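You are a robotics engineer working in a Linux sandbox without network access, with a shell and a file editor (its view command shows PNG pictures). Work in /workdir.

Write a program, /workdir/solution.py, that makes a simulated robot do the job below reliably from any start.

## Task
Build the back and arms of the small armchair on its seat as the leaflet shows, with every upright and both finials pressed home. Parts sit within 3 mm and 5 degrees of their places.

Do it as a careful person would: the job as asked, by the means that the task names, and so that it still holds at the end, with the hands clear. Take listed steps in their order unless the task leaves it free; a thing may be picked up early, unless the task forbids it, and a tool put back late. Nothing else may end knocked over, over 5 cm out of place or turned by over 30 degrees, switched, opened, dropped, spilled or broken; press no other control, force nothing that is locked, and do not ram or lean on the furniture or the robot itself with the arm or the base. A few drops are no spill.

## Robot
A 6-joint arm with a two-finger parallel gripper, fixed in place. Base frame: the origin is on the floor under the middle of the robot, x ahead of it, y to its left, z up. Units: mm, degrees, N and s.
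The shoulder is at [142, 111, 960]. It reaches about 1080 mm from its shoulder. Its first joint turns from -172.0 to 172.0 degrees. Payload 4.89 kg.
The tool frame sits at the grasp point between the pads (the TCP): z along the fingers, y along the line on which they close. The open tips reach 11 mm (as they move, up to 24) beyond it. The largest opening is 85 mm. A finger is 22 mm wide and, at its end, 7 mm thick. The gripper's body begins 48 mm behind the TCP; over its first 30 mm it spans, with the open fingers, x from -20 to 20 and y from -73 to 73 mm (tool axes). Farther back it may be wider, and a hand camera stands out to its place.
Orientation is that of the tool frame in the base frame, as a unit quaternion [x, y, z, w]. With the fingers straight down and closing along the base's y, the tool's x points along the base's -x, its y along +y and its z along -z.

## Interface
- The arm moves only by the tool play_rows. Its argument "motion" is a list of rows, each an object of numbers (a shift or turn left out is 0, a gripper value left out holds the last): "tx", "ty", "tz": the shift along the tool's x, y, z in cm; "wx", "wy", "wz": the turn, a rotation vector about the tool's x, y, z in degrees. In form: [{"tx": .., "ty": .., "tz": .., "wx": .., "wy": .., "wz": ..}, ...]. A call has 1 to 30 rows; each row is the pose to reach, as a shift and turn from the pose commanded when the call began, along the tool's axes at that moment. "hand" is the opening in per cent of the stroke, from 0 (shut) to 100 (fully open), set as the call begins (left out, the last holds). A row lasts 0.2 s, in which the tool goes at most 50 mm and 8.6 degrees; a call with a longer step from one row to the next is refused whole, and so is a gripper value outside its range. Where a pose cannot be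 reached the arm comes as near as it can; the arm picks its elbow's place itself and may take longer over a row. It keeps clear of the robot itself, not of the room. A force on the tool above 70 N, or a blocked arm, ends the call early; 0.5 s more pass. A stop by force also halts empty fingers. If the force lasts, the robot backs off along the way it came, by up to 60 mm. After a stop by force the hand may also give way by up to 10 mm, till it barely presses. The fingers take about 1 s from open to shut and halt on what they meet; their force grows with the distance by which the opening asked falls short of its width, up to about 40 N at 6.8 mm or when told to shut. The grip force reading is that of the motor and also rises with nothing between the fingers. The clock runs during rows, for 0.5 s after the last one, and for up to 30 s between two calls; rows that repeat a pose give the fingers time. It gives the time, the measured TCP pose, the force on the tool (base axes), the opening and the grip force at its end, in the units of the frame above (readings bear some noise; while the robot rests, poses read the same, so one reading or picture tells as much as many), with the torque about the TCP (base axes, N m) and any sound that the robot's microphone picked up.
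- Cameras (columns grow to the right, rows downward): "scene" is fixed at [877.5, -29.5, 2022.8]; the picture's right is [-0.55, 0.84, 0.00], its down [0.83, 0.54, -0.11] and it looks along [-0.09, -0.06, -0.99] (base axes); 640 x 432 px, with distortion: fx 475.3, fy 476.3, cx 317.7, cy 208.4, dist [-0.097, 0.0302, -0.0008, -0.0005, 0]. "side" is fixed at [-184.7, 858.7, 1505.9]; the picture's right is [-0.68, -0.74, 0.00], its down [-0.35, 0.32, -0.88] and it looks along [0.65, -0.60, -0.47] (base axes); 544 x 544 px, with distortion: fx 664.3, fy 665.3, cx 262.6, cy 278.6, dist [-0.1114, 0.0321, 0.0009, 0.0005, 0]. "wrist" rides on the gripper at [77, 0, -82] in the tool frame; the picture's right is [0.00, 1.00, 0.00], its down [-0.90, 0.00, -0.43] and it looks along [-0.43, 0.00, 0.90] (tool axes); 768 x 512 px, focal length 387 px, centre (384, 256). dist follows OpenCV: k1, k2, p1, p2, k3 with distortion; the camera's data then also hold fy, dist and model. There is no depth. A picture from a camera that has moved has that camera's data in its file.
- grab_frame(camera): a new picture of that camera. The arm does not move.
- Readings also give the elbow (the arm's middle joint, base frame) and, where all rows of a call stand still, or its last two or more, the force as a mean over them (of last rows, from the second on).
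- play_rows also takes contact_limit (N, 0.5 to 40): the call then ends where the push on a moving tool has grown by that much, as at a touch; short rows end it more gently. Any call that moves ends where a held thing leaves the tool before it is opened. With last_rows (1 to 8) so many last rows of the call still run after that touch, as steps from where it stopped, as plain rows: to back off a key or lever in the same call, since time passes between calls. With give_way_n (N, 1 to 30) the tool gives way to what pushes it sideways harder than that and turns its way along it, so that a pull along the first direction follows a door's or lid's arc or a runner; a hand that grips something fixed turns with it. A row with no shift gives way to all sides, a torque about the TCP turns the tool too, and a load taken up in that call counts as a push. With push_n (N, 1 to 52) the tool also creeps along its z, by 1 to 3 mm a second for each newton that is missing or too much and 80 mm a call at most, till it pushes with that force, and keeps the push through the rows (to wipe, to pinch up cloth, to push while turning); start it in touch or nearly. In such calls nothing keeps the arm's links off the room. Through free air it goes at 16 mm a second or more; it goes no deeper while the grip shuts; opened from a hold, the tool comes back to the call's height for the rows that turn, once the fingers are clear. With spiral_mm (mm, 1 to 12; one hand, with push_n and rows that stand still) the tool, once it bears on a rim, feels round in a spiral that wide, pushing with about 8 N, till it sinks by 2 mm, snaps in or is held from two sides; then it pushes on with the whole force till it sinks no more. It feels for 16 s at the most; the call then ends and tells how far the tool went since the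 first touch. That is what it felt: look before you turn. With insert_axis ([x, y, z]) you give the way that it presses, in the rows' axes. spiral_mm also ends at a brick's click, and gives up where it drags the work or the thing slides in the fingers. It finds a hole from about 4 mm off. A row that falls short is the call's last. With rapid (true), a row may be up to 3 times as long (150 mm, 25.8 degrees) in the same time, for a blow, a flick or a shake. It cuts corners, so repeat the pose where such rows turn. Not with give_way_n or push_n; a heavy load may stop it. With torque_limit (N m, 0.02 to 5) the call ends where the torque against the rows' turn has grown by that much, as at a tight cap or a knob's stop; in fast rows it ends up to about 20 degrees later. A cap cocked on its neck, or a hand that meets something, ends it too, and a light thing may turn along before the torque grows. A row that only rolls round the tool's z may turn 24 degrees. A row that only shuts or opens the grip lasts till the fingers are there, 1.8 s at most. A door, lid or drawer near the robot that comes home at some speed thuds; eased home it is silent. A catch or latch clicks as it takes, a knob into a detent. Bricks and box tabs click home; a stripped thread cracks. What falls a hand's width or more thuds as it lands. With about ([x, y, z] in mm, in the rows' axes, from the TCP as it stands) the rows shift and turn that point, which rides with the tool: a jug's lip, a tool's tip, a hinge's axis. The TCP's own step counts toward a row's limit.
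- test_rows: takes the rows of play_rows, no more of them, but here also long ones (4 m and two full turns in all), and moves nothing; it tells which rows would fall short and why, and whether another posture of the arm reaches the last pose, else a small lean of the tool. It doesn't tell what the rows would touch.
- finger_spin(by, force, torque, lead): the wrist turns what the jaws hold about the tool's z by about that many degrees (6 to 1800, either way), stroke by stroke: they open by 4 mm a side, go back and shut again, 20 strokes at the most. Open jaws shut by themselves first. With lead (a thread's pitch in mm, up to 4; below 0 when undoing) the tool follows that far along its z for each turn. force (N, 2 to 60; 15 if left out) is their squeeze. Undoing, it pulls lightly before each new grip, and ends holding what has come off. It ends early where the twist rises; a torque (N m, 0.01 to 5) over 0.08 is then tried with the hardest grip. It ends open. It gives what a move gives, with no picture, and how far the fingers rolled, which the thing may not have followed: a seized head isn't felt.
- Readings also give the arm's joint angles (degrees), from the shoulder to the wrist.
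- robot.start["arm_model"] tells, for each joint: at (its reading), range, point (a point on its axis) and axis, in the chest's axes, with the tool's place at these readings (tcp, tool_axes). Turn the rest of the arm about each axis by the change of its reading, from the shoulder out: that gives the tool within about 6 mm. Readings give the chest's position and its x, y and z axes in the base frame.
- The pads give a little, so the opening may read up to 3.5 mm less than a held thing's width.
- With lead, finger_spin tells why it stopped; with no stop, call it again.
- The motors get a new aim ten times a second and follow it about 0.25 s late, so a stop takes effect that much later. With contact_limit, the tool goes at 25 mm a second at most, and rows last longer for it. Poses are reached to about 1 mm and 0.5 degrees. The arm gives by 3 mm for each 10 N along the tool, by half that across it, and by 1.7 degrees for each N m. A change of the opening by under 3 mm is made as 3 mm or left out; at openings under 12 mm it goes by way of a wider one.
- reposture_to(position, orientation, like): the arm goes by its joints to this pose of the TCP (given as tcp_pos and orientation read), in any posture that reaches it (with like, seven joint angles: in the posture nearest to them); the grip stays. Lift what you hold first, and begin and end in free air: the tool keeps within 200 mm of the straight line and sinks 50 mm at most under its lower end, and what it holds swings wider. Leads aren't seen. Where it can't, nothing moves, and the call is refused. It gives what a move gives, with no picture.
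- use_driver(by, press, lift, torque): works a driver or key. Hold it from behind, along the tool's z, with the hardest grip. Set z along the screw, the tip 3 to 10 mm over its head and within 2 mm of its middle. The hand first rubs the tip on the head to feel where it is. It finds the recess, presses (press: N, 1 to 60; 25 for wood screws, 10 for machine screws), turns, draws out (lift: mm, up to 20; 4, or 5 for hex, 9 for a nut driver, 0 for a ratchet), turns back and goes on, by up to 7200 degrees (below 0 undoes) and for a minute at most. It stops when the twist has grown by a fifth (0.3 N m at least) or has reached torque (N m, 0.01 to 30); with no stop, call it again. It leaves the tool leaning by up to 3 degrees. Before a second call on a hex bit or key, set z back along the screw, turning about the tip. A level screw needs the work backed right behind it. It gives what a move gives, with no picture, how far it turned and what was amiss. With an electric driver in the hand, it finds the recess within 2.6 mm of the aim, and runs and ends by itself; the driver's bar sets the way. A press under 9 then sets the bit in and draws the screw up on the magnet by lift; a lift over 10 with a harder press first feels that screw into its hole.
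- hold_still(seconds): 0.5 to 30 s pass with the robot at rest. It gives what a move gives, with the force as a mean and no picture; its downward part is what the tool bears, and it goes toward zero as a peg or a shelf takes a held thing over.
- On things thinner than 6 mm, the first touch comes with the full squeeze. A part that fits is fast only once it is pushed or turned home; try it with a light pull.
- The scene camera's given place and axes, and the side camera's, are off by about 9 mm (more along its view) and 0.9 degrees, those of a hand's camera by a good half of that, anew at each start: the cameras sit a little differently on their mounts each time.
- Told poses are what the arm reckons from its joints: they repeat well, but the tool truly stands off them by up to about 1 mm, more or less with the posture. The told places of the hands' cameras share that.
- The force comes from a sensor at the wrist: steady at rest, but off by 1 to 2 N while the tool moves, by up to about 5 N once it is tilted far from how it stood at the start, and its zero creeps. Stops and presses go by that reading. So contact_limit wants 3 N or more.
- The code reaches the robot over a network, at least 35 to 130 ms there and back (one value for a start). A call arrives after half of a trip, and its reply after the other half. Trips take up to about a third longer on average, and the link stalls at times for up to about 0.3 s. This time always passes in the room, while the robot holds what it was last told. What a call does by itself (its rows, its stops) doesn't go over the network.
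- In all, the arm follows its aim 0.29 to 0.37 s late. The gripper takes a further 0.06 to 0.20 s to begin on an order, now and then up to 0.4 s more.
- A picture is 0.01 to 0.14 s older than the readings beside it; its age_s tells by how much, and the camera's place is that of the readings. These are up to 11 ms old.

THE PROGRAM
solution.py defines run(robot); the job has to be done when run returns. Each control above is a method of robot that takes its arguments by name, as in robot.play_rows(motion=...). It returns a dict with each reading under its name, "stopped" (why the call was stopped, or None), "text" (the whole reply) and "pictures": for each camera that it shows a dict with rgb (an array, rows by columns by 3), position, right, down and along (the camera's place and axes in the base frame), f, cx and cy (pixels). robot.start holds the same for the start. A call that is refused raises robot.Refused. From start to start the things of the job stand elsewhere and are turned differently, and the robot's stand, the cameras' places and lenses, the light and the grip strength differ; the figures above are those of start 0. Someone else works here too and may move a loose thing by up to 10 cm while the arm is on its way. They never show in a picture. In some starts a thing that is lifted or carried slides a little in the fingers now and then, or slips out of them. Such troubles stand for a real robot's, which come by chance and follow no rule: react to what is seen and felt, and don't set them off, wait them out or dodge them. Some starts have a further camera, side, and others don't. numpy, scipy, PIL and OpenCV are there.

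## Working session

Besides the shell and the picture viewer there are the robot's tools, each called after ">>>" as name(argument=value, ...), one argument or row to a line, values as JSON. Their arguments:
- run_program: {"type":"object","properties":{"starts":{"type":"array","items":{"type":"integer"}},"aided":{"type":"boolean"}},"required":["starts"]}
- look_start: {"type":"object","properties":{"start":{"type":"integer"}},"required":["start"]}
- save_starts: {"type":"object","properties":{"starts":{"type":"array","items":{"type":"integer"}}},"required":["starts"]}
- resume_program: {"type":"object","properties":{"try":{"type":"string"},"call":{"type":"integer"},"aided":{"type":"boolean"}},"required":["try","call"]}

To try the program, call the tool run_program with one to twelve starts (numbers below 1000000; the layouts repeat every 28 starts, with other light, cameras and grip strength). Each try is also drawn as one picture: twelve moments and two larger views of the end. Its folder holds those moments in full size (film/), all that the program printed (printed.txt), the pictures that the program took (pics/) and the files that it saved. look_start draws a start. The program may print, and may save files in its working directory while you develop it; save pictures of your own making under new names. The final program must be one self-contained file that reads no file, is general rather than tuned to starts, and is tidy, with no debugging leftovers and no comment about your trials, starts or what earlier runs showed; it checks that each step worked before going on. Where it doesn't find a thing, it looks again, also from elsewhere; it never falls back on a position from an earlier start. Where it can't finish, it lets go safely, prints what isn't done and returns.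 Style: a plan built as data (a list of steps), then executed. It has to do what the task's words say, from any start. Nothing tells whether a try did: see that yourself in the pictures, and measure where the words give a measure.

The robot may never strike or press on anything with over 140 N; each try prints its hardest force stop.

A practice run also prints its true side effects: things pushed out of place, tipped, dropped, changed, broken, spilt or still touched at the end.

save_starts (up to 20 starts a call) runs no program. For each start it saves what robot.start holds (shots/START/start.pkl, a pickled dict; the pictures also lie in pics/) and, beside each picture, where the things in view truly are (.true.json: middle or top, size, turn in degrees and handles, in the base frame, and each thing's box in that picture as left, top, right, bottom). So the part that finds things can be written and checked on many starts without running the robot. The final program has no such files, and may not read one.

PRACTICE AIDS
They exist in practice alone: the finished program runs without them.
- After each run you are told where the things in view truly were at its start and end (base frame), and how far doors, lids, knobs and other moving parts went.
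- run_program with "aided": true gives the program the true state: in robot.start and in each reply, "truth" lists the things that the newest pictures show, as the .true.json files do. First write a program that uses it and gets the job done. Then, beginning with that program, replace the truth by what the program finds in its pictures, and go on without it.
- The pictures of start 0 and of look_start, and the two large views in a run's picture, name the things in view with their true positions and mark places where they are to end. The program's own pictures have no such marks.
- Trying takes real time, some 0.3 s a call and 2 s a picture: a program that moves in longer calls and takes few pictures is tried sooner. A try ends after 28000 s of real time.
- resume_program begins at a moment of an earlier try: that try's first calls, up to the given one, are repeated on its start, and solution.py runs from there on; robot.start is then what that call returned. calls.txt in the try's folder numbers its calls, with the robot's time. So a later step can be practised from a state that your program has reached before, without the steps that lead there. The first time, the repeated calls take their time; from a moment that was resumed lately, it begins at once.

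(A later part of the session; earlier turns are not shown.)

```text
[1062]    shift<feel_down<_feel2 {'contact_limit': 5} [ 890.    20.4 1039.9] F [1.  0.2 0.6] M0.15 gap 27.0 29.1   
[1063]    shift<feel_down<_feel2 {'contact_limit': 5} [ 890.3   20.1 1034.3] F [2.1 0.2 2.3] M0.18 gap 27.0 28.8 stopped in row 8: touch  
[1063] left -0.3
[1064]    shift<press<press_in  [ 890.2   20.2 1033.9] F [ 2.6 -0.5  5.7] M0.16 gap 27.0 28.6   
[1065]    shift<press<press_in  [ 890.4   20.2 1034. ] F [ 2.8 -0.3  9. ] M0.16 gap 27.0 29.1   
[1066]    shift<press<press_in  [ 890.3   20.3 1033.8] F [ 2.5 -0.2 12.1] M0.11 gap 27.0 29.3   
[1067]    shift<press<press_in  [ 889.7   20.6 1032.7] F [ 2.8  0.2 14.2] M0.07 gap 27.0 29.2   
[1068]    shift<press<press_in  [ 890.5   20.2 1030.8] F [ 4.7 -0.4 15.5] M0.10 gap 27.0 28.3  snap 
[1069]    shift<relax<press  [ 890.7   20.1 1030.8] F [2.4 0.1 5.6] M0.09 gap 27.0 28.6   
[1070]    shift<relax<press  [ 890.8   20.1 1030.9] F [2.4 0.2 2.6] M0.12 gap 27.0 29.1   
[1071]    set_gap<let_go<press_in {'hand': 45.9} [ 890.6   20.1 1029.8] F [1.3 0.3 0.6] M0.11 gap 39.1 0.1   
.                                                                                                                                                                                                                                                                                                                                                                                                                                                                                                                                                                                                                                                                                                                            
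.                                                                                                                                                                                                                                                                                                                                                                                                                                                                                                                                                                                                                                                                                                                            
calls 1074 real 2359 cpu 192

start 110: the program ran to its end; ended at 2109 s after 1075 calls; force stops 0; side effects: none; picture: runs/058_start110/film.png
truly, at the start (base frame, mm): chair arm middle [782.0, -461.0, 749.0], turned -89.0 degrees; chair arm middle [746.0, -609.0, 749.0], turned 38.0 degrees; curved crest rail middle [776.0, 350.0, 761.0], turned 156.0 degrees; back post middle [854.0, 170.0, 883.0], turned -91.0 degrees; back post middle [853.0, 114.0, 883.0], turned -91.0 degrees; long spindle middle [798.0, 171.0, 863.0], turned -91.0 degrees; long spindle middle [797.0, 115.0, 863.0], turned -91.0 degrees; long spindle middle [742.0, 172.0, 863.0], turned -91.0 degrees; long spindle middle [741.0, 116.0, 863.0], turned -91.0 degrees; long spindle middle [686.0, 145.0, 863.0], turned -91.0 degrees; arm stump middle [899.0, -329.0, 814.0], turned -92.0 degrees; arm stump middle [897.0, -385.0, 814.0], turned -92.0 degrees; short spindle middle [843.0, -327.0, 814.0], turned -92.0 degrees; short spindle middle [841.0, -383.0, 814.0], turned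 -92.0 degrees; ball finial middle [787.0, -325.0, 791.0], turned -92.0 degrees; ball finial middle [785.0, -381.0, 791.0], turned -92.0 degrees
truly, at the end (base frame, mm): chair arm middle [758.0, 20.0, 876.0], turned -90.0 degrees; chair arm middle [758.0, -219.0, 876.0], turned -90.0 degrees; curved crest rail middle [855.0, -99.0, 983.0], turned -90.0 degrees; back post middle [848.0, 21.0, 882.0], turned -137.0 degrees; back post middle [848.0, -219.0, 882.0], turned -75.0 degrees; long spindle middle [863.0, -23.0, 861.0], turned -152.0 degrees; long spindle middle [863.0, -175.0, 861.0], turned -50.0 degrees; long spindle middle [871.0, -61.0, 861.0], turned -114.0 degrees; long spindle middle [871.0, -137.0, 861.0], turned -38.0 degrees; long spindle middle [874.0, -99.0, 861.0], turned -112.0 degrees; arm stump middle [682.0, -220.0, 812.0], turned -95.0 degrees; arm stump middle [682.0, 20.0, 812.0], turned 166.0 degrees; short spindle middle [765.0, -220.0, 812.0], turned -88.0 degrees; short spindle middle [765.0, 20.0, 812.0], turned -65.0 degrees; ball finial middle [848.0, -219.0, 1020.0], turned -107.0 degrees; ball finial middle [847.0, 21.0, 1020.0], turned -73.0 degrees
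 [-0.2 -0.1 -0.   0.   0.  -0. ] share 0.94 yaw -9.1 true-fit [-0.8  1.4  2.4] yaw -74.0 tilt 1
[1064]    shift<feel_down<_feel2 {'contact_limit': 5} [ 840.7   21.1 1039.6] F [ 0.1 -0.2 -0. ] M0.05 gap 26.6 26.4   
[1065]    shift<feel_down<_feel2 {'contact_limit': 5} [ 840.5   20.9 1033.6] F [ 0.4 -0.2  1.2] M0.04 gap 26.6 26.7 stopped in row 9: touch  
[1065] left -1.0
[1066]    shift<press<press_in  [ 840.3   20.9 1033.4] F [ 0.4 -0.1  5.2] M0.06 gap 26.6 26.5   
[1067]    shift<press<press_in  [ 840.2   20.9 1033.3] F [ 0.1 -0.1  8.4] M0.08 gap 26.6 27.0   
[1068]    shift<press<press_in  [ 840.2   20.8 1033.2] F [-0.1 -0.1 11.7] M0.13 gap 26.6 26.3   
[1069]    shift<press<press_in  [ 840.1   20.9 1032. ] F [-0.4  0.4 14.4] M0.10 gap 26.6 26.4  snap 
[1070]    shift<relax<press  [ 840.2   20.9 1032.1] F [ 0.2 -0.3  5.3] M0.06 gap 26.6 26.5   
[1071]    shift<relax<press  [ 840.2   20.9 1032.1] F [ 0.7 -0.4  2.6] M0.05 gap 26.6 27.0   
[1072]    set_gap<let_go<press_in {'hand': 45.9} [ 840.2   21.  1031.1] F [ 0.3 -0.   0. ] M0.03 gap 39.2 0.1   
.                                                                                                                                                                                                                                                                                                                                                                                                                                                                                                                                                                                                                                                                                                                            
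.                                                                                                                                                                                                                                                                                                                                                                                                                                                                                                                                                                                                                                                                                                                            
calls 1075 real 2398 cpu 216

start 117: the program ran to its end; ended at 1616 s after 928 calls; force stops 0; side effects: none; picture: runs/058_start117/film.png
truly, at the start (base frame, mm): chair arm middle [724.0, -345.0, 749.0], turned -92.0 degrees; chair arm middle [728.0, -467.0, 749.0], turned -95.0 degrees; curved crest rail middle [693.0, 484.0, 761.0], turned -169.0 degrees; back post middle [801.0, 364.0, 883.0], turned -95.0 degrees; back post middle [797.0, 308.0, 883.0], turned -95.0 degrees; long spindle middle [746.0, 368.0, 863.0], turned -95.0 degrees; long spindle middle [741.0, 312.0, 863.0], turned -95.0 degrees; long spindle middle [690.0, 373.0, 863.0], turned -95.0 degrees; long spindle middle [685.0, 317.0, 863.0], turned -95.0 degrees; long spindle middle [632.0, 350.0, 863.0], turned -95.0 degrees; arm stump middle [853.0, -197.0, 814.0], turned -90.0 degrees; arm stump middle [853.0, -253.0, 814.0], turned -90.0 degrees; short spindle middle [797.0, -197.0, 814.0], turned -90.0 degrees; short spindle middle [797.0, -253.0, 814.0], turned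 -90.0 degrees; ball finial middle [741.0, -196.0, 791.0], turned -90.0 degrees; ball finial middle [741.0, -252.0, 791.0], turned -90.0 degrees
truly, at the end (base frame, mm): chair arm middle [709.0, 170.0, 876.0], turned -90.0 degrees; chair arm middle [709.0, -70.0, 876.0], turned -90.0 degrees; curved crest rail middle [805.0, 50.0, 983.0], turned -90.0 degrees; back post middle [798.0, 170.0, 882.0], turned -148.0 degrees; back post middle [798.0, -70.0, 882.0], turned -72.0 degrees; long spindle middle [813.0, 126.0, 861.0], turned -174.0 degrees; long spindle middle [813.0, -26.0, 861.0], turned -61.0 degrees; long spindle middle [821.0, 88.0, 861.0], turned -134.0 degrees; long spindle middle [821.0, 12.0, 861.0], turned -61.0 degrees; long spindle middle [824.0, 50.0, 861.0], turned -123.0 degrees; arm stump middle [632.0, -70.0, 812.0], turned -83.0 degrees; arm stump middle [632.0, 170.0, 812.0], turned -91.0 degrees; short spindle middle [715.0, -70.0, 812.0], turned -81.0 degrees; short spindle middle [715.0, 170.0, 812.0], turned -57.0 degrees; ball finial middle [798.0, -70.0, 1020.0], turned -98.0 degrees; ball finial middle [798.0, 170.0, 1020.0], turned -93.0 degrees
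nial moved [ 0.3  0.1  0.   0.  -0.  -0. ] share 0.95 yaw -22.0 true-fit [-1.  -0.   0.9] yaw -93.0 tilt 0
[918]    shift<feel_down<_feel2 {'contact_limit': 5} [ 790.7  173.4 1040.3] F [-0.5 -1.1  0.5] M0.11 gap 26.5 23.7   
[919]    shift<feel_down<_feel2 {'contact_limit': 5} [ 791.   173.  1034.3] F [-0.1 -2.1  2.7] M0.25 gap 26.5 23.8 stopped in row 8: touch  
[919] left -0.6
[920]    shift<press<press_in  [ 790.8  173.  1034.1] F [ 0.2 -2.   7.3] M0.24 gap 26.5 23.8   
[921]    shift<press<press_in  [ 790.8  172.9 1034. ] F [ 0.4 -2.  11. ] M0.22 gap 26.5 23.3   
[922]    shift<press<press_in  [ 790.7  172.9 1033.9] F [ 0.2 -2.1 14.4] M0.23 gap 26.5 23.6   
[923]    shift<press<press_in  [ 791.3  173.  1032.7] F [ 0.8 -3.4 17.1] M0.12 gap 26.5 23.6  snap 
[924]    shift<relax<press  [ 791.4  172.9 1032.8] F [ 0.6 -1.5  5.9] M0.21 gap 26.5 23.5   
[925]    shift<relax<press  [ 791.4  172.9 1032.8] F [ 0.  -1.7  2.1] M0.29 gap 26.5 23.8   
[926]    set_gap<let_go<press_in {'hand': 45.9} [ 791.4  173.  1032.8] F [-0.4 -1.3  1.3] M0.17 gap 38.9 0.0   
.                                                                                                                                                                                                                                                                                                                                                                                                                                                                                                                                                                                                                                                                                                                            
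.                                                                                                                                                                                                                                                                                                                                                                                                                                                                                                                                                                                                                                                                                                                            
calls 928 real 1766 cpu 103

start 118: the program ran to its end; ended at 1768 s after 968 calls; force stops 0; side effects: none; picture: runs/058_start118/film.png
truly, at the start (base frame, mm): chair arm middle [777.0, -490.0, 749.0], turned -96.0 degrees; chair arm middle [841.0, -641.0, 749.0], turned 42.0 degrees; curved crest rail middle [705.0, 303.0, 761.0], turned -6.0 degrees; back post middle [858.0, 185.0, 883.0], turned -86.0 degrees; back post middle [862.0, 129.0, 883.0], turned -86.0 degrees; long spindle middle [803.0, 181.0, 863.0], turned -86.0 degrees; long spindle middle [807.0, 125.0, 863.0], turned -86.0 degrees; long spindle middle [747.0, 177.0, 863.0], turned -86.0 degrees; long spindle middle [751.0, 121.0, 863.0], turned -86.0 degrees; long spindle middle [693.0, 145.0, 863.0], turned -86.0 degrees; arm stump middle [789.0, -330.0, 814.0], turned -84.0 degrees; arm stump middle [795.0, -385.0, 814.0], turned -84.0 degrees; short spindle middle [733.0, -336.0, 814.0], turned -84.0 degrees; short spindle middle [739.0, -392.0, 814.0], turned -84.0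 degrees; ball finial middle [678.0, -342.0, 791.0], turned -84.0 degrees; ball finial middle [684.0, -398.0, 791.0], turned -84.0 degrees
truly, at the end (base frame, mm): chair arm middle [709.0, 20.0, 876.0], turned -90.0 degrees; chair arm middle [709.0, -220.0, 877.0], turned -90.0 degrees; curved crest rail middle [805.0, -100.0, 983.0], turned -90.0 degrees; back post middle [798.0, 20.0, 882.0], turned -132.0 degrees; back post middle [798.0, -220.0, 882.0], turned -116.0 degrees; long spindle middle [813.0, -24.0, 861.0], turned -157.0 degrees; long spindle middle [813.0, -176.0, 861.0], turned -48.0 degrees; long spindle middle [821.0, -62.0, 861.0], turned -156.0 degrees; long spindle middle [821.0, -138.0, 861.0], turned -42.0 degrees; long spindle middle [824.0, -100.0, 861.0], turned -107.0 degrees; arm stump middle [632.0, -220.0, 812.0], turned -74.0 degrees; arm stump middle [632.0, 20.0, 812.0], turned -104.0 degrees; short spindle middle [715.0, -220.0, 813.0], turned -76.0 degrees; short spindle middle [715.0, 20.0, 812.0], turned -51.0 degrees; ball finial middle [798.0, -220.0, 1020.0], turned -91.0 degrees; ball finial middle [798.0, 20.0, 1020.0], turned -58.0 degrees
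n_hand 0.88 ball finial moved [-0.1  0.4 -0.   0.   0.   0. ] share 0.88 yaw -8.5 true-fit [-0.6  0.1  0.1] yaw -59.0 tilt 0
[958]    shift<feel_down<_feel2 {'contact_limit': 5} [ 791.8   20.4 1040.3] F [ 1.5  1.5 -0.2] M0.30 gap 26.4 32.8   
[959]    shift<feel_down<_feel2 {'contact_limit': 5} [ 791.9   20.2 1034.3] F [1.1 1.  1.4] M0.21 gap 26.4 33.1 stopped in row 8: touch  
[959] left -0.4
[960]    shift<press<press_in  [ 791.8   20.2 1034.2] F [0.9 1.1 5.6] M0.19 gap 26.4 33.1   
[961]    shift<press<press_in  [ 791.7   20.4 1034.1] F [1.1 1.1 9.3] M0.22 gap 26.4 32.7   
[962]    shift<press<press_in  [ 791.6   20.4 1034. ] F [ 1.   0.9 12.9] M0.21 gap 26.4 32.6   
[963]    shift<press<press_in  [ 791.9   20.3 1032.8] F [ 1.4 -0.5 16.2] M0.13 gap 26.4 32.5  snap 
[964]    shift<relax<press  [ 792.    20.2 1032.9] F [1.  0.1 4.7] M0.13 gap 26.4 32.4   
[965]    shift<relax<press  [ 792.1   20.2 1032.9] F [1.1 0.2 1. ] M0.13 gap 26.4 32.8   
[966]    set_gap<let_go<press_in {'hand': 45.9} [ 792.1   20.2 1032.9] F [0.9 0.5 0.2] M0.21 gap 39.6 0.1   
.                                                                                                                                                                                                                                                                                                                                                                                                                                                                                                                                                                                                                                                                                                                            
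.                                                                                                                                                                                                                                                                                                                                                                                                                                                                                                                                                                                                                                                                                                                            
calls 968 real 1830 cpu 122

start 119: the program ran to its end; ended at 1767 s after 1000 calls; force stops 0; side effects: none; picture: runs/058_start119/film.png
truly, at the start (base frame, mm): chair arm middle [791.0, -418.0, 749.0], turned -90.0 degrees; chair arm middle [791.0, -499.0, 749.0], turned -86.0 degrees; curved crest rail middle [916.0, 348.0, 761.0], turned -176.0 degrees; back post middle [885.0, 219.0, 883.0], turned -92.0 degrees; back post middle [883.0, 163.0, 883.0], turned -92.0 degrees; long spindle middle [829.0, 222.0, 863.0], turned -92.0 degrees; long spindle middle [827.0, 166.0, 863.0], turned -92.0 degrees; long spindle middle [773.0, 224.0, 863.0], turned -92.0 degrees; long spindle middle [771.0, 168.0, 863.0], turned -92.0 degrees; long spindle middle [716.0, 198.0, 863.0], turned -92.0 degrees; arm stump middle [918.0, -288.0, 814.0], turned -95.0 degrees; arm stump middle [913.0, -344.0, 814.0], turned -95.0 degrees; short spindle middle [862.0, -284.0, 814.0], turned -95.0 degrees; short spindle middle [858.0, -339.0, 814.0], turned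 -95.0 degrees; ball finial middle [807.0, -279.0, 791.0], turned -95.0 degrees; ball finial middle [802.0, -335.0, 791.0], turned -95.0 degrees
truly, at the end (base frame, mm): chair arm middle [811.0, -170.0, 876.0], turned -90.0 degrees; chair arm middle [809.0, 70.0, 876.0], turned -90.0 degrees; curved crest rail middle [907.0, -49.0, 983.0], turned -90.0 degrees; back post middle [899.0, 71.0, 882.0], turned -142.0 degrees; back post middle [900.0, -169.0, 882.0], turned -115.0 degrees; long spindle middle [915.0, 27.0, 861.0], turned -106.0 degrees; long spindle middle [916.0, -125.0, 861.0], turned -53.0 degrees; long spindle middle [923.0, -11.0, 861.0], turned -115.0 degrees; long spindle middle [923.0, -87.0, 861.0], turned -46.0 degrees; long spindle middle [926.0, -49.0, 861.0], turned -111.0 degrees; arm stump middle [734.0, -170.0, 812.0], turned -90.0 degrees; arm stump middle [733.0, 70.0, 812.0], turned -97.0 degrees; short spindle middle [817.0, -170.0, 812.0], turned -88.0 degrees; short spindle middle [816.0, 70.0, 812.0], turned -66.0 degrees; ball finial middle [900.0, -169.0, 1020.0], turned -99.0 degrees; ball finial middle [899.0, 71.0, 1020.0], turned -62.0 degrees
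0.3
[987]    shift<press<press_in  [ 889.7   69.7 1034.8] F [ 0.2 -0.7  6.5] M0.13 gap 26.4 32.8   
[988]    shift<press<press_in  [ 889.7   69.7 1034.7] F [ 0.  -0.6  9.5] M0.15 gap 26.4 32.5   
[989]    shift<press<press_in  [ 889.6   69.5 1034.6] F [-0.2 -0.6 13.8] M0.16 gap 26.4 32.2   
[990]    shift<press<press_in  [ 889.6   69.5 1034.4] F [-0.1 -0.3 16.9] M0.15 gap 26.4 33.2   
[991]    shift<press<press_in  [ 889.7   69.2 1033.1] F [-0.   0.3 18.4] M0.08 gap 26.4 32.7   
[992]    shift<press<press_in  [ 890.4   69.5 1033.2] F [ 3.9 -0.8 23.1] M0.14 gap 26.4 32.7  snap 
[993]    shift<relax<press  [ 891.5   69.4 1033.4] F [ 4.  -0.8  8.8] M0.12 gap 26.4 32.6   
[994]    shift<relax<press  [ 892.3   69.6 1033.5] F [ 3.2 -0.5  3.7] M0.18 gap 26.4 32.1   
[995]    shift<relax<press  [ 892.3   69.6 1033.5] F [ 3.4 -1.6  1.9] M0.21 gap 26.4 32.9   
[996]    shift<relax<press  [ 892.4   69.6 1033.6] F [-0.3 -1.1 -1. ] M0.28 gap 26.4 33.0   
[997]    set_gap<let_go<press_in {'hand': 45.9} [ 892.5   69.8 1034.6] F [ 0.3 -0.2 -0.1] M0.09 gap 39.6 0.1   
.                                                                                                                                                                                                                                                                                                                                                                                                                                                                                                                                                                                                                                                                                                                            
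.                                                                                                                                                                                                                                                                                                                                                                                                                                                                                                                                                                                                                                                                                                                            
calls 1000 real 2002 cpu 84

start 120: the program ran to its end; ended at 1729 s after 885 calls; force stops 0; side effects: none; picture: runs/058_start120/film.png
truly, at the start (base frame, mm): chair arm middle [693.0, -484.0, 749.0], turned -76.0 degrees; chair arm middle [656.0, -582.0, 749.0], turned 89.0 degrees; curved crest rail middle [840.0, 297.0, 761.0], turned -10.0 degrees; back post middle [755.0, 194.0, 883.0], turned -84.0 degrees; back post middle [761.0, 138.0, 883.0], turned -84.0 degrees; long spindle middle [700.0, 188.0, 863.0], turned -84.0 degrees; long spindle middle [705.0, 132.0, 863.0], turned -84.0 degrees; long spindle middle [644.0, 182.0, 863.0], turned -84.0 degrees; long spindle middle [650.0, 126.0, 863.0], turned -84.0 degrees; long spindle middle [591.0, 148.0, 863.0], turned -84.0 degrees; arm stump middle [773.0, -326.0, 814.0], turned -89.0 degrees; arm stump middle [774.0, -381.0, 814.0], turned -89.0 degrees; short spindle middle [717.0, -327.0, 814.0], turned -89.0 degrees; short spindle middle [718.0, -383.0, 814.0], turned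 -89.0 degrees; ball finial middle [661.0, -328.0, 791.0], turned -89.0 degrees; ball finial middle [662.0, -384.0, 791.0], turned -89.0 degrees
truly, at the end (base frame, mm): chair arm middle [708.0, -220.0, 877.0], turned -90.0 degrees; chair arm middle [708.0, 20.0, 876.0], turned -90.0 degrees; curved crest rail middle [805.0, -100.0, 983.0], turned -90.0 degrees; back post middle [797.0, 20.0, 882.0], turned -135.0 degrees; back post middle [798.0, -220.0, 882.0], turned -112.0 degrees; long spindle middle [813.0, -24.0, 861.0], turned -102.0 degrees; long spindle middle [813.0, -176.0, 861.0], turned -99.0 degrees; long spindle middle [821.0, -62.0, 861.0], turned -108.0 degrees; long spindle middle [821.0, -138.0, 861.0], turned -97.0 degrees; long spindle middle [823.0, -100.0, 861.0], turned -103.0 degrees; arm stump middle [632.0, -220.0, 812.0], turned -99.0 degrees; arm stump middle [632.0, 20.0, 812.0], turned -104.0 degrees; short spindle middle [715.0, -220.0, 813.0], turned -81.0 degrees; short spindle middle [715.0, 20.0, 812.0], turned -56.0 degrees; ball finial middle [798.0, 20.0, 1020.0], turned -57.0 degrees; ball finial middle [798.0, -220.0, 1020.0], turned -57.0 degrees
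 -58.0 tilt 0
[873]    shift<feel_down<_feel2 {'contact_limit': 5} [ 789.8   17.5 1039.4] F [-1.3  0.6  1.3] M0.17 gap 26.8 25.5   
[874]    shift<feel_down<_feel2 {'contact_limit': 5} [ 790.1   17.3 1033.5] F [-1.6  0.3  1.7] M0.20 gap 26.8 25.6 stopped in row 8: touch  
[874] left -0.5
[875]    shift<press<press_in  [ 790.1   17.1 1033.4] F [-1.6  0.4  6.8] M0.21 gap 26.8 25.9   
[876]    shift<press<press_in  [ 790.1   17.1 1033.3] F [-1.7  0.5 10.5] M0.23 gap 26.8 25.6   
[877]    shift<press<press_in  [ 790.    17.  1033.1] F [-1.7  0.7 15.6] M0.28 gap 26.8 25.5   
[878]    shift<press<press_in  [ 790.5   17.  1031.4] F [-0.4  1.1 16.6] M0.29 gap 26.8 26.2  snap 
[879]    shift<relax<press  [ 790.6   17.1 1031.5] F [-1.4  0.6  5.9] M0.22 gap 26.8 26.5   
[880]    shift<relax<press  [ 790.6   17.1 1031.5] F [-0.8 -1.8  4. ] M0.28 gap 26.8 26.0   
[881]    shift<relax<press  [ 790.6   17.1 1031.5] F [-1.9 -0.  -0.7] M0.22 gap 26.8 25.7   
[882]    set_gap<let_go<press_in {'hand': 45.9} [ 790.5   16.9 1032.6] F [-1.6  0.6  0.9] M0.15 gap 38.8 0.1   
.                                                                                                                                                                                                                                                                                                                                                                                                                                                                                                                                                                                                                                                                                                                            
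.                                                                                                                                                                                                                                                                                                                                                                                                                                                                                                                                                                                                                                                                                                                            
calls 885 real 1770 cpu 100

start 121: the program ran to its end; ended at 1625 s after 945 calls; force stops 0; side effects: none; picture: runs/058_start121/film.png
truly, at the start (base frame, mm): chair arm middle [834.0, -371.0, 749.0], turned -89.0 degrees; chair arm middle [744.0, -503.0, 749.0], turned -105.0 degrees; curved crest rail middle [693.0, 440.0, 761.0], turned -179.0 degrees; back post middle [813.0, 316.0, 883.0], turned -85.0 degrees; back post middle [818.0, 260.0, 883.0], turned -85.0 degrees; long spindle middle [757.0, 312.0, 863.0], turned -85.0 degrees; long spindle middle [762.0, 256.0, 863.0], turned -85.0 degrees; long spindle middle [702.0, 307.0, 863.0], turned -85.0 degrees; long spindle middle [706.0, 251.0, 863.0], turned -85.0 degrees; long spindle middle [648.0, 275.0, 863.0], turned -85.0 degrees; arm stump middle [869.0, -233.0, 814.0], turned -88.0 degrees; arm stump middle [871.0, -289.0, 814.0], turned -88.0 degrees; short spindle middle [813.0, -236.0, 814.0], turned -88.0 degrees; short spindle middle [815.0, -292.0, 814.0], turned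 -88.0 degrees; ball finial middle [757.0, -238.0, 791.0], turned -88.0 degrees; ball finial middle [759.0, -294.0, 791.0], turned -88.0 degrees
truly, at the end (base frame, mm): chair arm middle [708.0, 120.0, 876.0], turned -90.0 degrees; chair arm middle [709.0, -120.0, 876.0], turned -90.0 degrees; curved crest rail middle [805.0, 0.0, 983.0], turned -90.0 degrees; back post middle [797.0, 120.0, 882.0], turned -143.0 degrees; back post middle [798.0, -120.0, 882.0], turned -73.0 degrees; long spindle middle [813.0, 76.0, 861.0], turned -173.0 degrees; long spindle middle [814.0, -75.0, 861.0], turned -36.0 degrees; long spindle middle [821.0, 38.0, 861.0], turned -162.0 degrees; long spindle middle [821.0, -38.0, 862.0], turned -39.0 degrees; long spindle middle [824.0, 0.0, 861.0], turned -109.0 degrees; arm stump middle [632.0, -121.0, 812.0], turned -85.0 degrees; arm stump middle [631.0, 120.0, 812.0], turned -92.0 degrees; short spindle middle [715.0, -120.0, 812.0], turned -82.0 degrees; short spindle middle [714.0, 120.0, 812.0], turned -57.0 degrees; ball finial middle [798.0, -120.0, 1020.0], turned -92.0 degrees; ball finial middle [797.0, 120.0, 1020.0], turned -91.0 degrees
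 finial moved [ 0.7 -0.1  0.   0.  -0.  -0. ] share 0.97 yaw -25.7 true-fit [-1.4  0.4  1. ] yaw -91.0 tilt 1
[935]    shift<feel_down<_feel2 {'contact_limit': 5} [ 789.6  123.2 1040. ] F [-0.6  0.8  1.5] M0.02 gap 26.8 25.4   
[936]    shift<feel_down<_feel2 {'contact_limit': 5} [ 790.2  123.2 1034.3] F [ 1.2 -0.1  2.6] M0.14 gap 26.8 24.3 stopped in row 9: touch  
[936] left -0.3
[937]    shift<press<press_in  [ 790.3  123.2 1033.9] F [-0.3  0.3  6.7] M0.20 gap 26.8 24.7   
[938]    shift<press<press_in  [ 790.4  123.1 1033.6] F [-0.5  0.1 10.3] M0.17 gap 26.8 24.8   
[939]    shift<press<press_in  [ 790.4  123.1 1033.3] F [-0.8  0.1 13.4] M0.20 gap 26.8 25.1   
[940]    shift<press<press_in  [ 790.4  123.  1032. ] F [ 0.4 -0.2 15.7] M0.16 gap 26.8 24.5  snap 
[941]    shift<relax<press  [ 790.7  123.  1032. ] F [ 4.1 -0.3  6. ] M0.18 gap 26.8 24.7   
[942]    shift<relax<press  [ 790.8  123.  1032. ] F [0.1 0.3 3.9] M0.15 gap 26.8 24.8   
[943]    set_gap<let_go<press_in {'hand': 45.9} [ 790.4  123.2 1031.4] F [-0.7  1.   0.7] M0.15 gap 39.3 0.0   
.                                                                                                                                                                                                                                                                                                                                                                                                                                                                                                                                                                                                                                                                                                                            
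.                                                                                                                                                                                                                                                                                                                                                                                                                                                                                                                                                                                                                                                                                                                            
calls 945 real 1768 cpu 100

start 122: the program ran to its end; ended at 1574 s after 929 calls; force stops 0; side effects: none; picture: runs/058_start122/film.png
truly, at the start (base frame, mm): chair arm middle [743.0, -547.0, 749.0], turned -88.0 degrees; chair arm middle [652.0, -676.0, 749.0], turned -63.0 degrees; curved crest rail middle [800.0, 282.0, 761.0], turned -161.0 degrees; back post middle [842.0, 162.0, 883.0], turned -86.0 degrees; back post middle [846.0, 107.0, 883.0], turned -86.0 degrees; long spindle middle [786.0, 158.0, 863.0], turned -86.0 degrees; long spindle middle [790.0, 102.0, 863.0], turned -86.0 degrees; long spindle middle [730.0, 154.0, 863.0], turned -86.0 degrees; long spindle middle [734.0, 98.0, 863.0], turned -86.0 degrees; long spindle middle [676.0, 122.0, 863.0], turned -86.0 degrees; arm stump middle [758.0, -368.0, 814.0], turned -93.0 degrees; arm stump middle [755.0, -424.0, 814.0], turned -93.0 degrees; short spindle middle [702.0, -366.0, 814.0], turned -93.0 degrees; short spindle middle [699.0, -422.0, 814.0], turned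 -93.0 degrees; ball finial middle [646.0, -363.0, 791.0], turned -93.0 degrees; ball finial middle [644.0, -419.0, 791.0], turned -93.0 degrees
truly, at the end (base frame, mm): chair arm middle [709.0, -270.0, 876.0], turned -90.0 degrees; chair arm middle [710.0, -30.0, 876.0], turned -90.0 degrees; curved crest rail middle [806.0, -150.0, 983.0], turned -90.0 degrees; back post middle [799.0, -30.0, 882.0], turned -136.0 degrees; back post middle [798.0, -270.0, 882.0], turned -114.0 degrees; long spindle middle [815.0, -74.0, 861.0], turned -158.0 degrees; long spindle middle [814.0, -226.0, 861.0], turned -96.0 degrees; long spindle middle [822.0, -112.0, 861.0], turned -158.0 degrees; long spindle middle [822.0, -188.0, 861.0], turned -89.0 degrees; long spindle middle [825.0, -150.0, 861.0], turned -108.0 degrees; arm stump middle [632.0, -270.0, 812.0], turned -104.0 degrees; arm stump middle [633.0, -30.0, 812.0], turned -105.0 degrees; short spindle middle [715.0, -270.0, 812.0], turned -86.0 degrees; short spindle middle [716.0, -30.0, 812.0], turned -62.0 degrees; ball finial middle [798.0, -270.0, 1020.0], turned -122.0 degrees; ball finial middle [799.0, -30.0, 1020.0], turned -43.0 degrees
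all finial moved [ 0.2 -0.1  0.   0.  -0.  -0. ] share 0.97 yaw 13.1 true-fit [ 0.7 -1.5 -1. ] yaw -43.0 tilt 1
[919]    shift<feel_down<_feel2 {'contact_limit': 5} [ 793.2  -32.3 1038. ] F [-0.5 -0.5  0.1] M0.11 gap 26.7 25.9   
[920]    shift<feel_down<_feel2 {'contact_limit': 5} [ 792.8  -32.2 1034.3] F [-0.9  0.4  1.4] M0.02 gap 26.7 25.4 stopped in row 7: touch  
[920] left 1.0
[921]    shift<press<press_in  [ 792.9  -32.4 1034. ] F [-2.   1.5  6.2] M0.09 gap 26.7 25.9   
[922]    shift<press<press_in  [ 792.8  -31.9 1033.5] F [-2.4 -0.7  9.5] M0.07 gap 26.7 26.5   
[923]    shift<press<press_in  [ 792.8  -32.2 1033.3] F [-2.5  2.2 13.5] M0.07 gap 26.7 26.0   
[924]    shift<press<press_in  [ 792.3  -31.7 1031.4] F [-3.2  2.  15.2] M0.11 gap 26.7 25.5  snap 
[925]    shift<relax<press  [ 792.3  -31.7 1031.5] F [0.2 0.5 4.7] M0.01 gap 26.7 26.0   
[926]    shift<relax<press  [ 792.4  -31.7 1031.5] F [-1.9 -1.9  1.1] M0.08 gap 26.7 25.9   
[927]    set_gap<let_go<press_in {'hand': 45.9} [ 792.4  -31.7 1031.5] F [-0.4 -0.3  0.4] M0.02 gap 39.3 0.0   
.                                                                                                                                                                                                                                                                                                                                                                                                                                                                                                                                                                                                                                                                                                                            
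.                                                                                                                                                                                                                                                                                                                                                                                                                                                                                                                                                                                                                                                                                                                            
calls 929 real 1655 cpu 83

start 123: the program ran to its end; ended at 1854 s after 1024 calls; force stops 0; side effects: none; picture: runs/058_start123/film.png
truly, at the start (base frame, mm): chair arm middle [857.0, -545.0, 749.0], turned -91.0 degrees; chair arm middle [875.0, -677.0, 749.0], turned -47.0 degrees; curved crest rail middle [910.0, 290.0, 761.0], turned 175.0 degrees; back post middle [870.0, 149.0, 883.0], turned -89.0 degrees; back post middle [871.0, 93.0, 883.0], turned -89.0 degrees; long spindle middle [814.0, 148.0, 863.0], turned -89.0 degrees; long spindle middle [815.0, 92.0, 863.0], turned -89.0 degrees; long spindle middle [758.0, 146.0, 863.0], turned -89.0 degrees; long spindle middle [759.0, 90.0, 863.0], turned -89.0 degrees; long spindle middle [703.0, 117.0, 863.0], turned -89.0 degrees; arm stump middle [849.0, -372.0, 814.0], turned -79.0 degrees; arm stump middle [859.0, -427.0, 814.0], turned -79.0 degrees; short spindle middle [794.0, -383.0, 814.0], turned -79.0 degrees; short spindle middle [804.0, -438.0, 814.0], turned -79.0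 degrees; ball finial middle [739.0, -393.0, 791.0], turned -79.0 degrees; ball finial middle [749.0, -448.0, 791.0], turned -79.0 degrees
truly, at the end (base frame, mm): chair arm middle [808.0, -271.0, 876.0], turned -89.0 degrees; chair arm middle [807.0, -31.0, 877.0], turned -90.0 degrees; curved crest rail middle [903.0, -150.0, 983.0], turned -90.0 degrees; back post middle [896.0, -30.0, 883.0], turned -136.0 degrees; back post middle [896.0, -270.0, 882.0], turned -113.0 degrees; long spindle middle [912.0, -74.0, 861.0], turned -147.0 degrees; long spindle middle [912.0, -226.0, 861.0], turned -101.0 degrees; long spindle middle [920.0, -112.0, 861.0], turned -109.0 degrees; long spindle middle [920.0, -188.0, 861.0], turned -39.0 degrees; long spindle middle [922.0, -150.0, 861.0], turned -110.0 degrees; arm stump middle [731.0, -271.0, 812.0], turned -86.0 degrees; arm stump middle [731.0, -31.0, 812.0], turned -107.0 degrees; short spindle middle [814.0, -271.0, 812.0], turned -70.0 degrees; short spindle middle [814.0, -31.0, 812.0], turned -51.0 degrees; ball finial middle [739.0, -393.0, 791.0], turned -79.0 degrees; ball finial middle [749.0, -448.0, 791.0], turned -79.0 degrees
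pped in row 3: touch  
[1014]    shift<lift<set_back {'contact_limit': 6} [ 921.8 -135.  1019.8] F [ 1.8  0.9 -1.5] M0.07 gap 21.1 25.6 stopped in row 3: touch  
[1015]    shift<lift<set_back {'contact_limit': 6} [ 921.5 -134.4 1020.8] F [2.5 0.4 0.2] M0.29 gap 21.1 25.6 stopped in row 3: touch  
[1016]    shift<lift<set_back {'contact_limit': 6} [ 920.8 -134.6 1021.3] F [ 1.9 -0.2 -0.6] M0.46 gap 21.1 25.4 stopped in row 3: touch  
[1017]    shift<lift<set_back {'contact_limit': 6} [ 921.5 -134.8 1021.5] F [ 2.7  1.5 -1.5] M0.25 gap 21.1 25.8 stopped in row 3: touch  
[1018]    shift<lift<set_back {'contact_limit': 6} [ 921.5 -134.5 1021.8] F [ 2.3  0.3 -1.4] M0.23 gap 21.1 25.8 stopped in row 3: touch  
[1019]    shift<lift<set_back {'contact_limit': 6} [ 921.2 -134.5 1022. ] F [ 1.9  0.2 -1.5] M0.28 gap 21.1 25.5 stopped in row 3: touch  
[1021]    set_gap<let_go<set_back {'hand': 37.6} [ 919.8 -134.8 1018.3] F [ 0.9 -0.2  1.9] M0.28 gap 31.6 0.0   
Stopped, as the crest rail is stuck. Not done: put on crest rail, press on finial, press on finial.
.                                                                                                                                                                                                                                                                                                                                                                                                                                                                                                                                                                                                                                                                                                                            
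.                                                                                                                                                                                                                                                                                                                                                                                                                                                                                                                                                                                                                                                                                                                            
calls 1024 real 2305 cpu 154

start 124: the program ran to its end; ended at 2384 s after 1249 calls; force stops 0; side effects: armchair finial2 on the floor; picture: runs/058_start124/film.png
truly, at the start (base frame, mm): chair arm middle [786.0, -463.0, 749.0], turned -90.0 degrees; chair arm middle [789.0, -562.0, 749.0], turned -105.0 degrees; curved crest rail middle [922.0, 393.0, 761.0], turned 167.0 degrees; back post middle [811.0, 211.0, 883.0], turned -89.0 degrees; back post middle [812.0, 155.0, 883.0], turned -89.0 degrees; long spindle middle [755.0, 210.0, 863.0], turned -89.0 degrees; long spindle middle [756.0, 154.0, 863.0], turned -89.0 degrees; long spindle middle [699.0, 210.0, 863.0], turned -89.0 degrees; long spindle middle [700.0, 154.0, 863.0], turned -89.0 degrees; long spindle middle [644.0, 181.0, 863.0], turned -89.0 degrees; arm stump middle [823.0, -330.0, 814.0], turned -87.0 degrees; arm stump middle [826.0, -386.0, 814.0], turned -87.0 degrees; short spindle middle [767.0, -334.0, 814.0], turned -87.0 degrees; short spindle middle [771.0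, -390.0, 814.0], turned -87.0 degrees; ball finial middle [711.0, -337.0, 791.0], turned -87.0 degrees; ball finial middle [715.0, -393.0, 791.0], turned -87.0 degrees
truly, at the end (base frame, mm): chair arm middle [759.0, -220.0, 876.0], turned -90.0 degrees; chair arm middle [760.0, 20.0, 876.0], turned -90.0 degrees; curved crest rail middle [857.0, -100.0, 983.0], turned -90.0 degrees; back post middle [849.0, 20.0, 882.0], turned -144.0 degrees; back post middle [848.0, -220.0, 882.0], turned -81.0 degrees; long spindle middle [864.0, -24.0, 861.0], turned -153.0 degrees; long spindle middle [864.0, -176.0, 861.0], turned -55.0 degrees; long spindle middle [872.0, -62.0, 861.0], turned -111.0 degrees; long spindle middle [872.0, -138.0, 861.0], turned -100.0 degrees; long spindle middle [874.0, -100.0, 861.0], turned -114.0 degrees; arm stump middle [682.0, -220.0, 812.0], turned -93.0 degrees; arm stump middle [682.0, 20.0, 812.0], turned -103.0 degrees; short spindle middle [765.0, -220.0, 812.0], turned -78.0 degrees; short spindle middle [765.0, 20.0, 812.0], turned -56.0 degrees; ball finial middle [711.0, -337.0, 791.0], turned -87.0 degrees; ball finial middle [445.0, -18.0, 15.0], turned -70.0 degrees
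  38.4] yaw -87.0 tilt 0
[1221] find ball finial [ 838.4   62.5  749.5 -170.   -78.    -0. ] 0.40 true-fit [-113.  -397.    38.4] yaw -87.0 tilt 0
[1227] pinpoint False False [0.41, 0.54, 0.04] [824.   60.  752.6] true-fit [-113.  -397.    38.4] yaw -87.0 tilt 0
[1229] find ball finial [1193.3  559.5  749.5    2.   -78.     0. ] 0.24 true-fit [-497.  -897.    38.4] yaw -87.0 tilt 0
[1235] pinpoint False False [0.0, 0.0, 0.0] [1208.   560.   752.6] true-fit [-497.  -897.    38.4] yaw -87.0 tilt 0
[1235] find ball finial [1193.3  559.5  749.5    2.   -78.     0. ] 0.24 true-fit [-497.  -897.    38.4] yaw -87.0 tilt 0
[1241] pinpoint False False [0.0, 0.0, 0.0] [1208.   560.   752.6] true-fit [-497.  -897.    38.4] yaw -87.0 tilt 0
[1241] find ball finial [1193.3  559.5  749.5    2.   -78.     0. ] 0.24 true-fit [-497.  -897.    38.4] yaw -87.0 tilt 0
[1247] pinpoint False False [0.0, 0.0, 0.0] [1208.   560.   752.6] true-fit [-497.  -897.    38.4] yaw -87.0 tilt 0
Stopped, as the ball finial isn't to be seen. Not done: press on finial, press on finial.
.                                                                                                                                                                                                                                                                                                                                                                                                                                                                                                                                                                                                                                                                                                                            
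.                                                                                                                                                                                                                                                                                                                                                                                                                                                                                                                                                                                                                                                                                                                            
calls 1249 real 2457 cpu 285
```

```bash
cd /workdir; ls runs | tail -15; python dev/steps.py '058_*' | cut -c1-220
```

```text
055_start111
056_start111
057_start114
058_start104
058_start106
058_start110
058_start117
058_start118
058_start119
058_start120
058_start121
058_start122
058_start123
058_start124
058_start84
058_start84 .....|5:HOP[277] slid(-30,-4°) TO 6*.|7:HOP[441] 11*|8:HOP[508] TO 11*....|13:(-3.3,-0. s1.00) slid(-5,2°) slid(9,-5°) L149 L142 L99 L55 L10 L1|14:DRAG DRAG DRAG DRAG ok|15:PUT PUT ok..
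058_start104 ..............|14:<[690] chair arm doesn't sit right> slid(39,-25°) ok...
058_start106 .|1:<[37] crest rail isn't where it was seen> PUT PUT.|3:TO 6*.|5:TO 7*......|12:slid(-3,-5°) TO 10*|13:L141 L96 L53 L10 L3.|15:PUT PUT L47 L7 L4..
058_start110 .|1:PUT PUT.|3:TO 13 5*|4:TO 6 T*|5:TO 10*|6:13 13 13 13 12*.....|12:<[738] hand was stopped> HOP[738] <[739] arm stump doesn't stay> <[743] re is no free place to look from> PUT PUT 5*|13:slid(-19,8°) ok.|1
058_start117 .............|13:<[677] chair arm isn't where it was> ok....
058_start118 .|1:PUT PUT..|4:15 5*.............
058_start119 .........|9:14 13 5*.|11:13 13*...|15:PUT PUT ok|16:-2 T*.
058_start120 ...............|15:<[737] crest rail doesn't come free> ok..
058_start121 ..............|14:L142 L98 L53 L9 L1...
058_start122 ..|2:15 11*...............
058_start123 ......|6:15 15 14 16 16 14 13*.......|14:DRAG DRAG DRAG DRAG DRAG DRAG ok|15:PUT PUT L46 L8 L8 L8 L11 L13 L18 L9 L8 L11 L10 L13 L16 <[1009] crest rail doesn't go onto the uprights> Stopped, as the crest rail
058_start124 ...............|15:slid(-10,0°) <[831] crest rail has slid> PUT PUT L45 L8 L5|16:<[920] hand was stopped> HOP[920] <[921] ball finial doesn't stay> <[925] re is no free place to look from> Stopped, as the ba
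```

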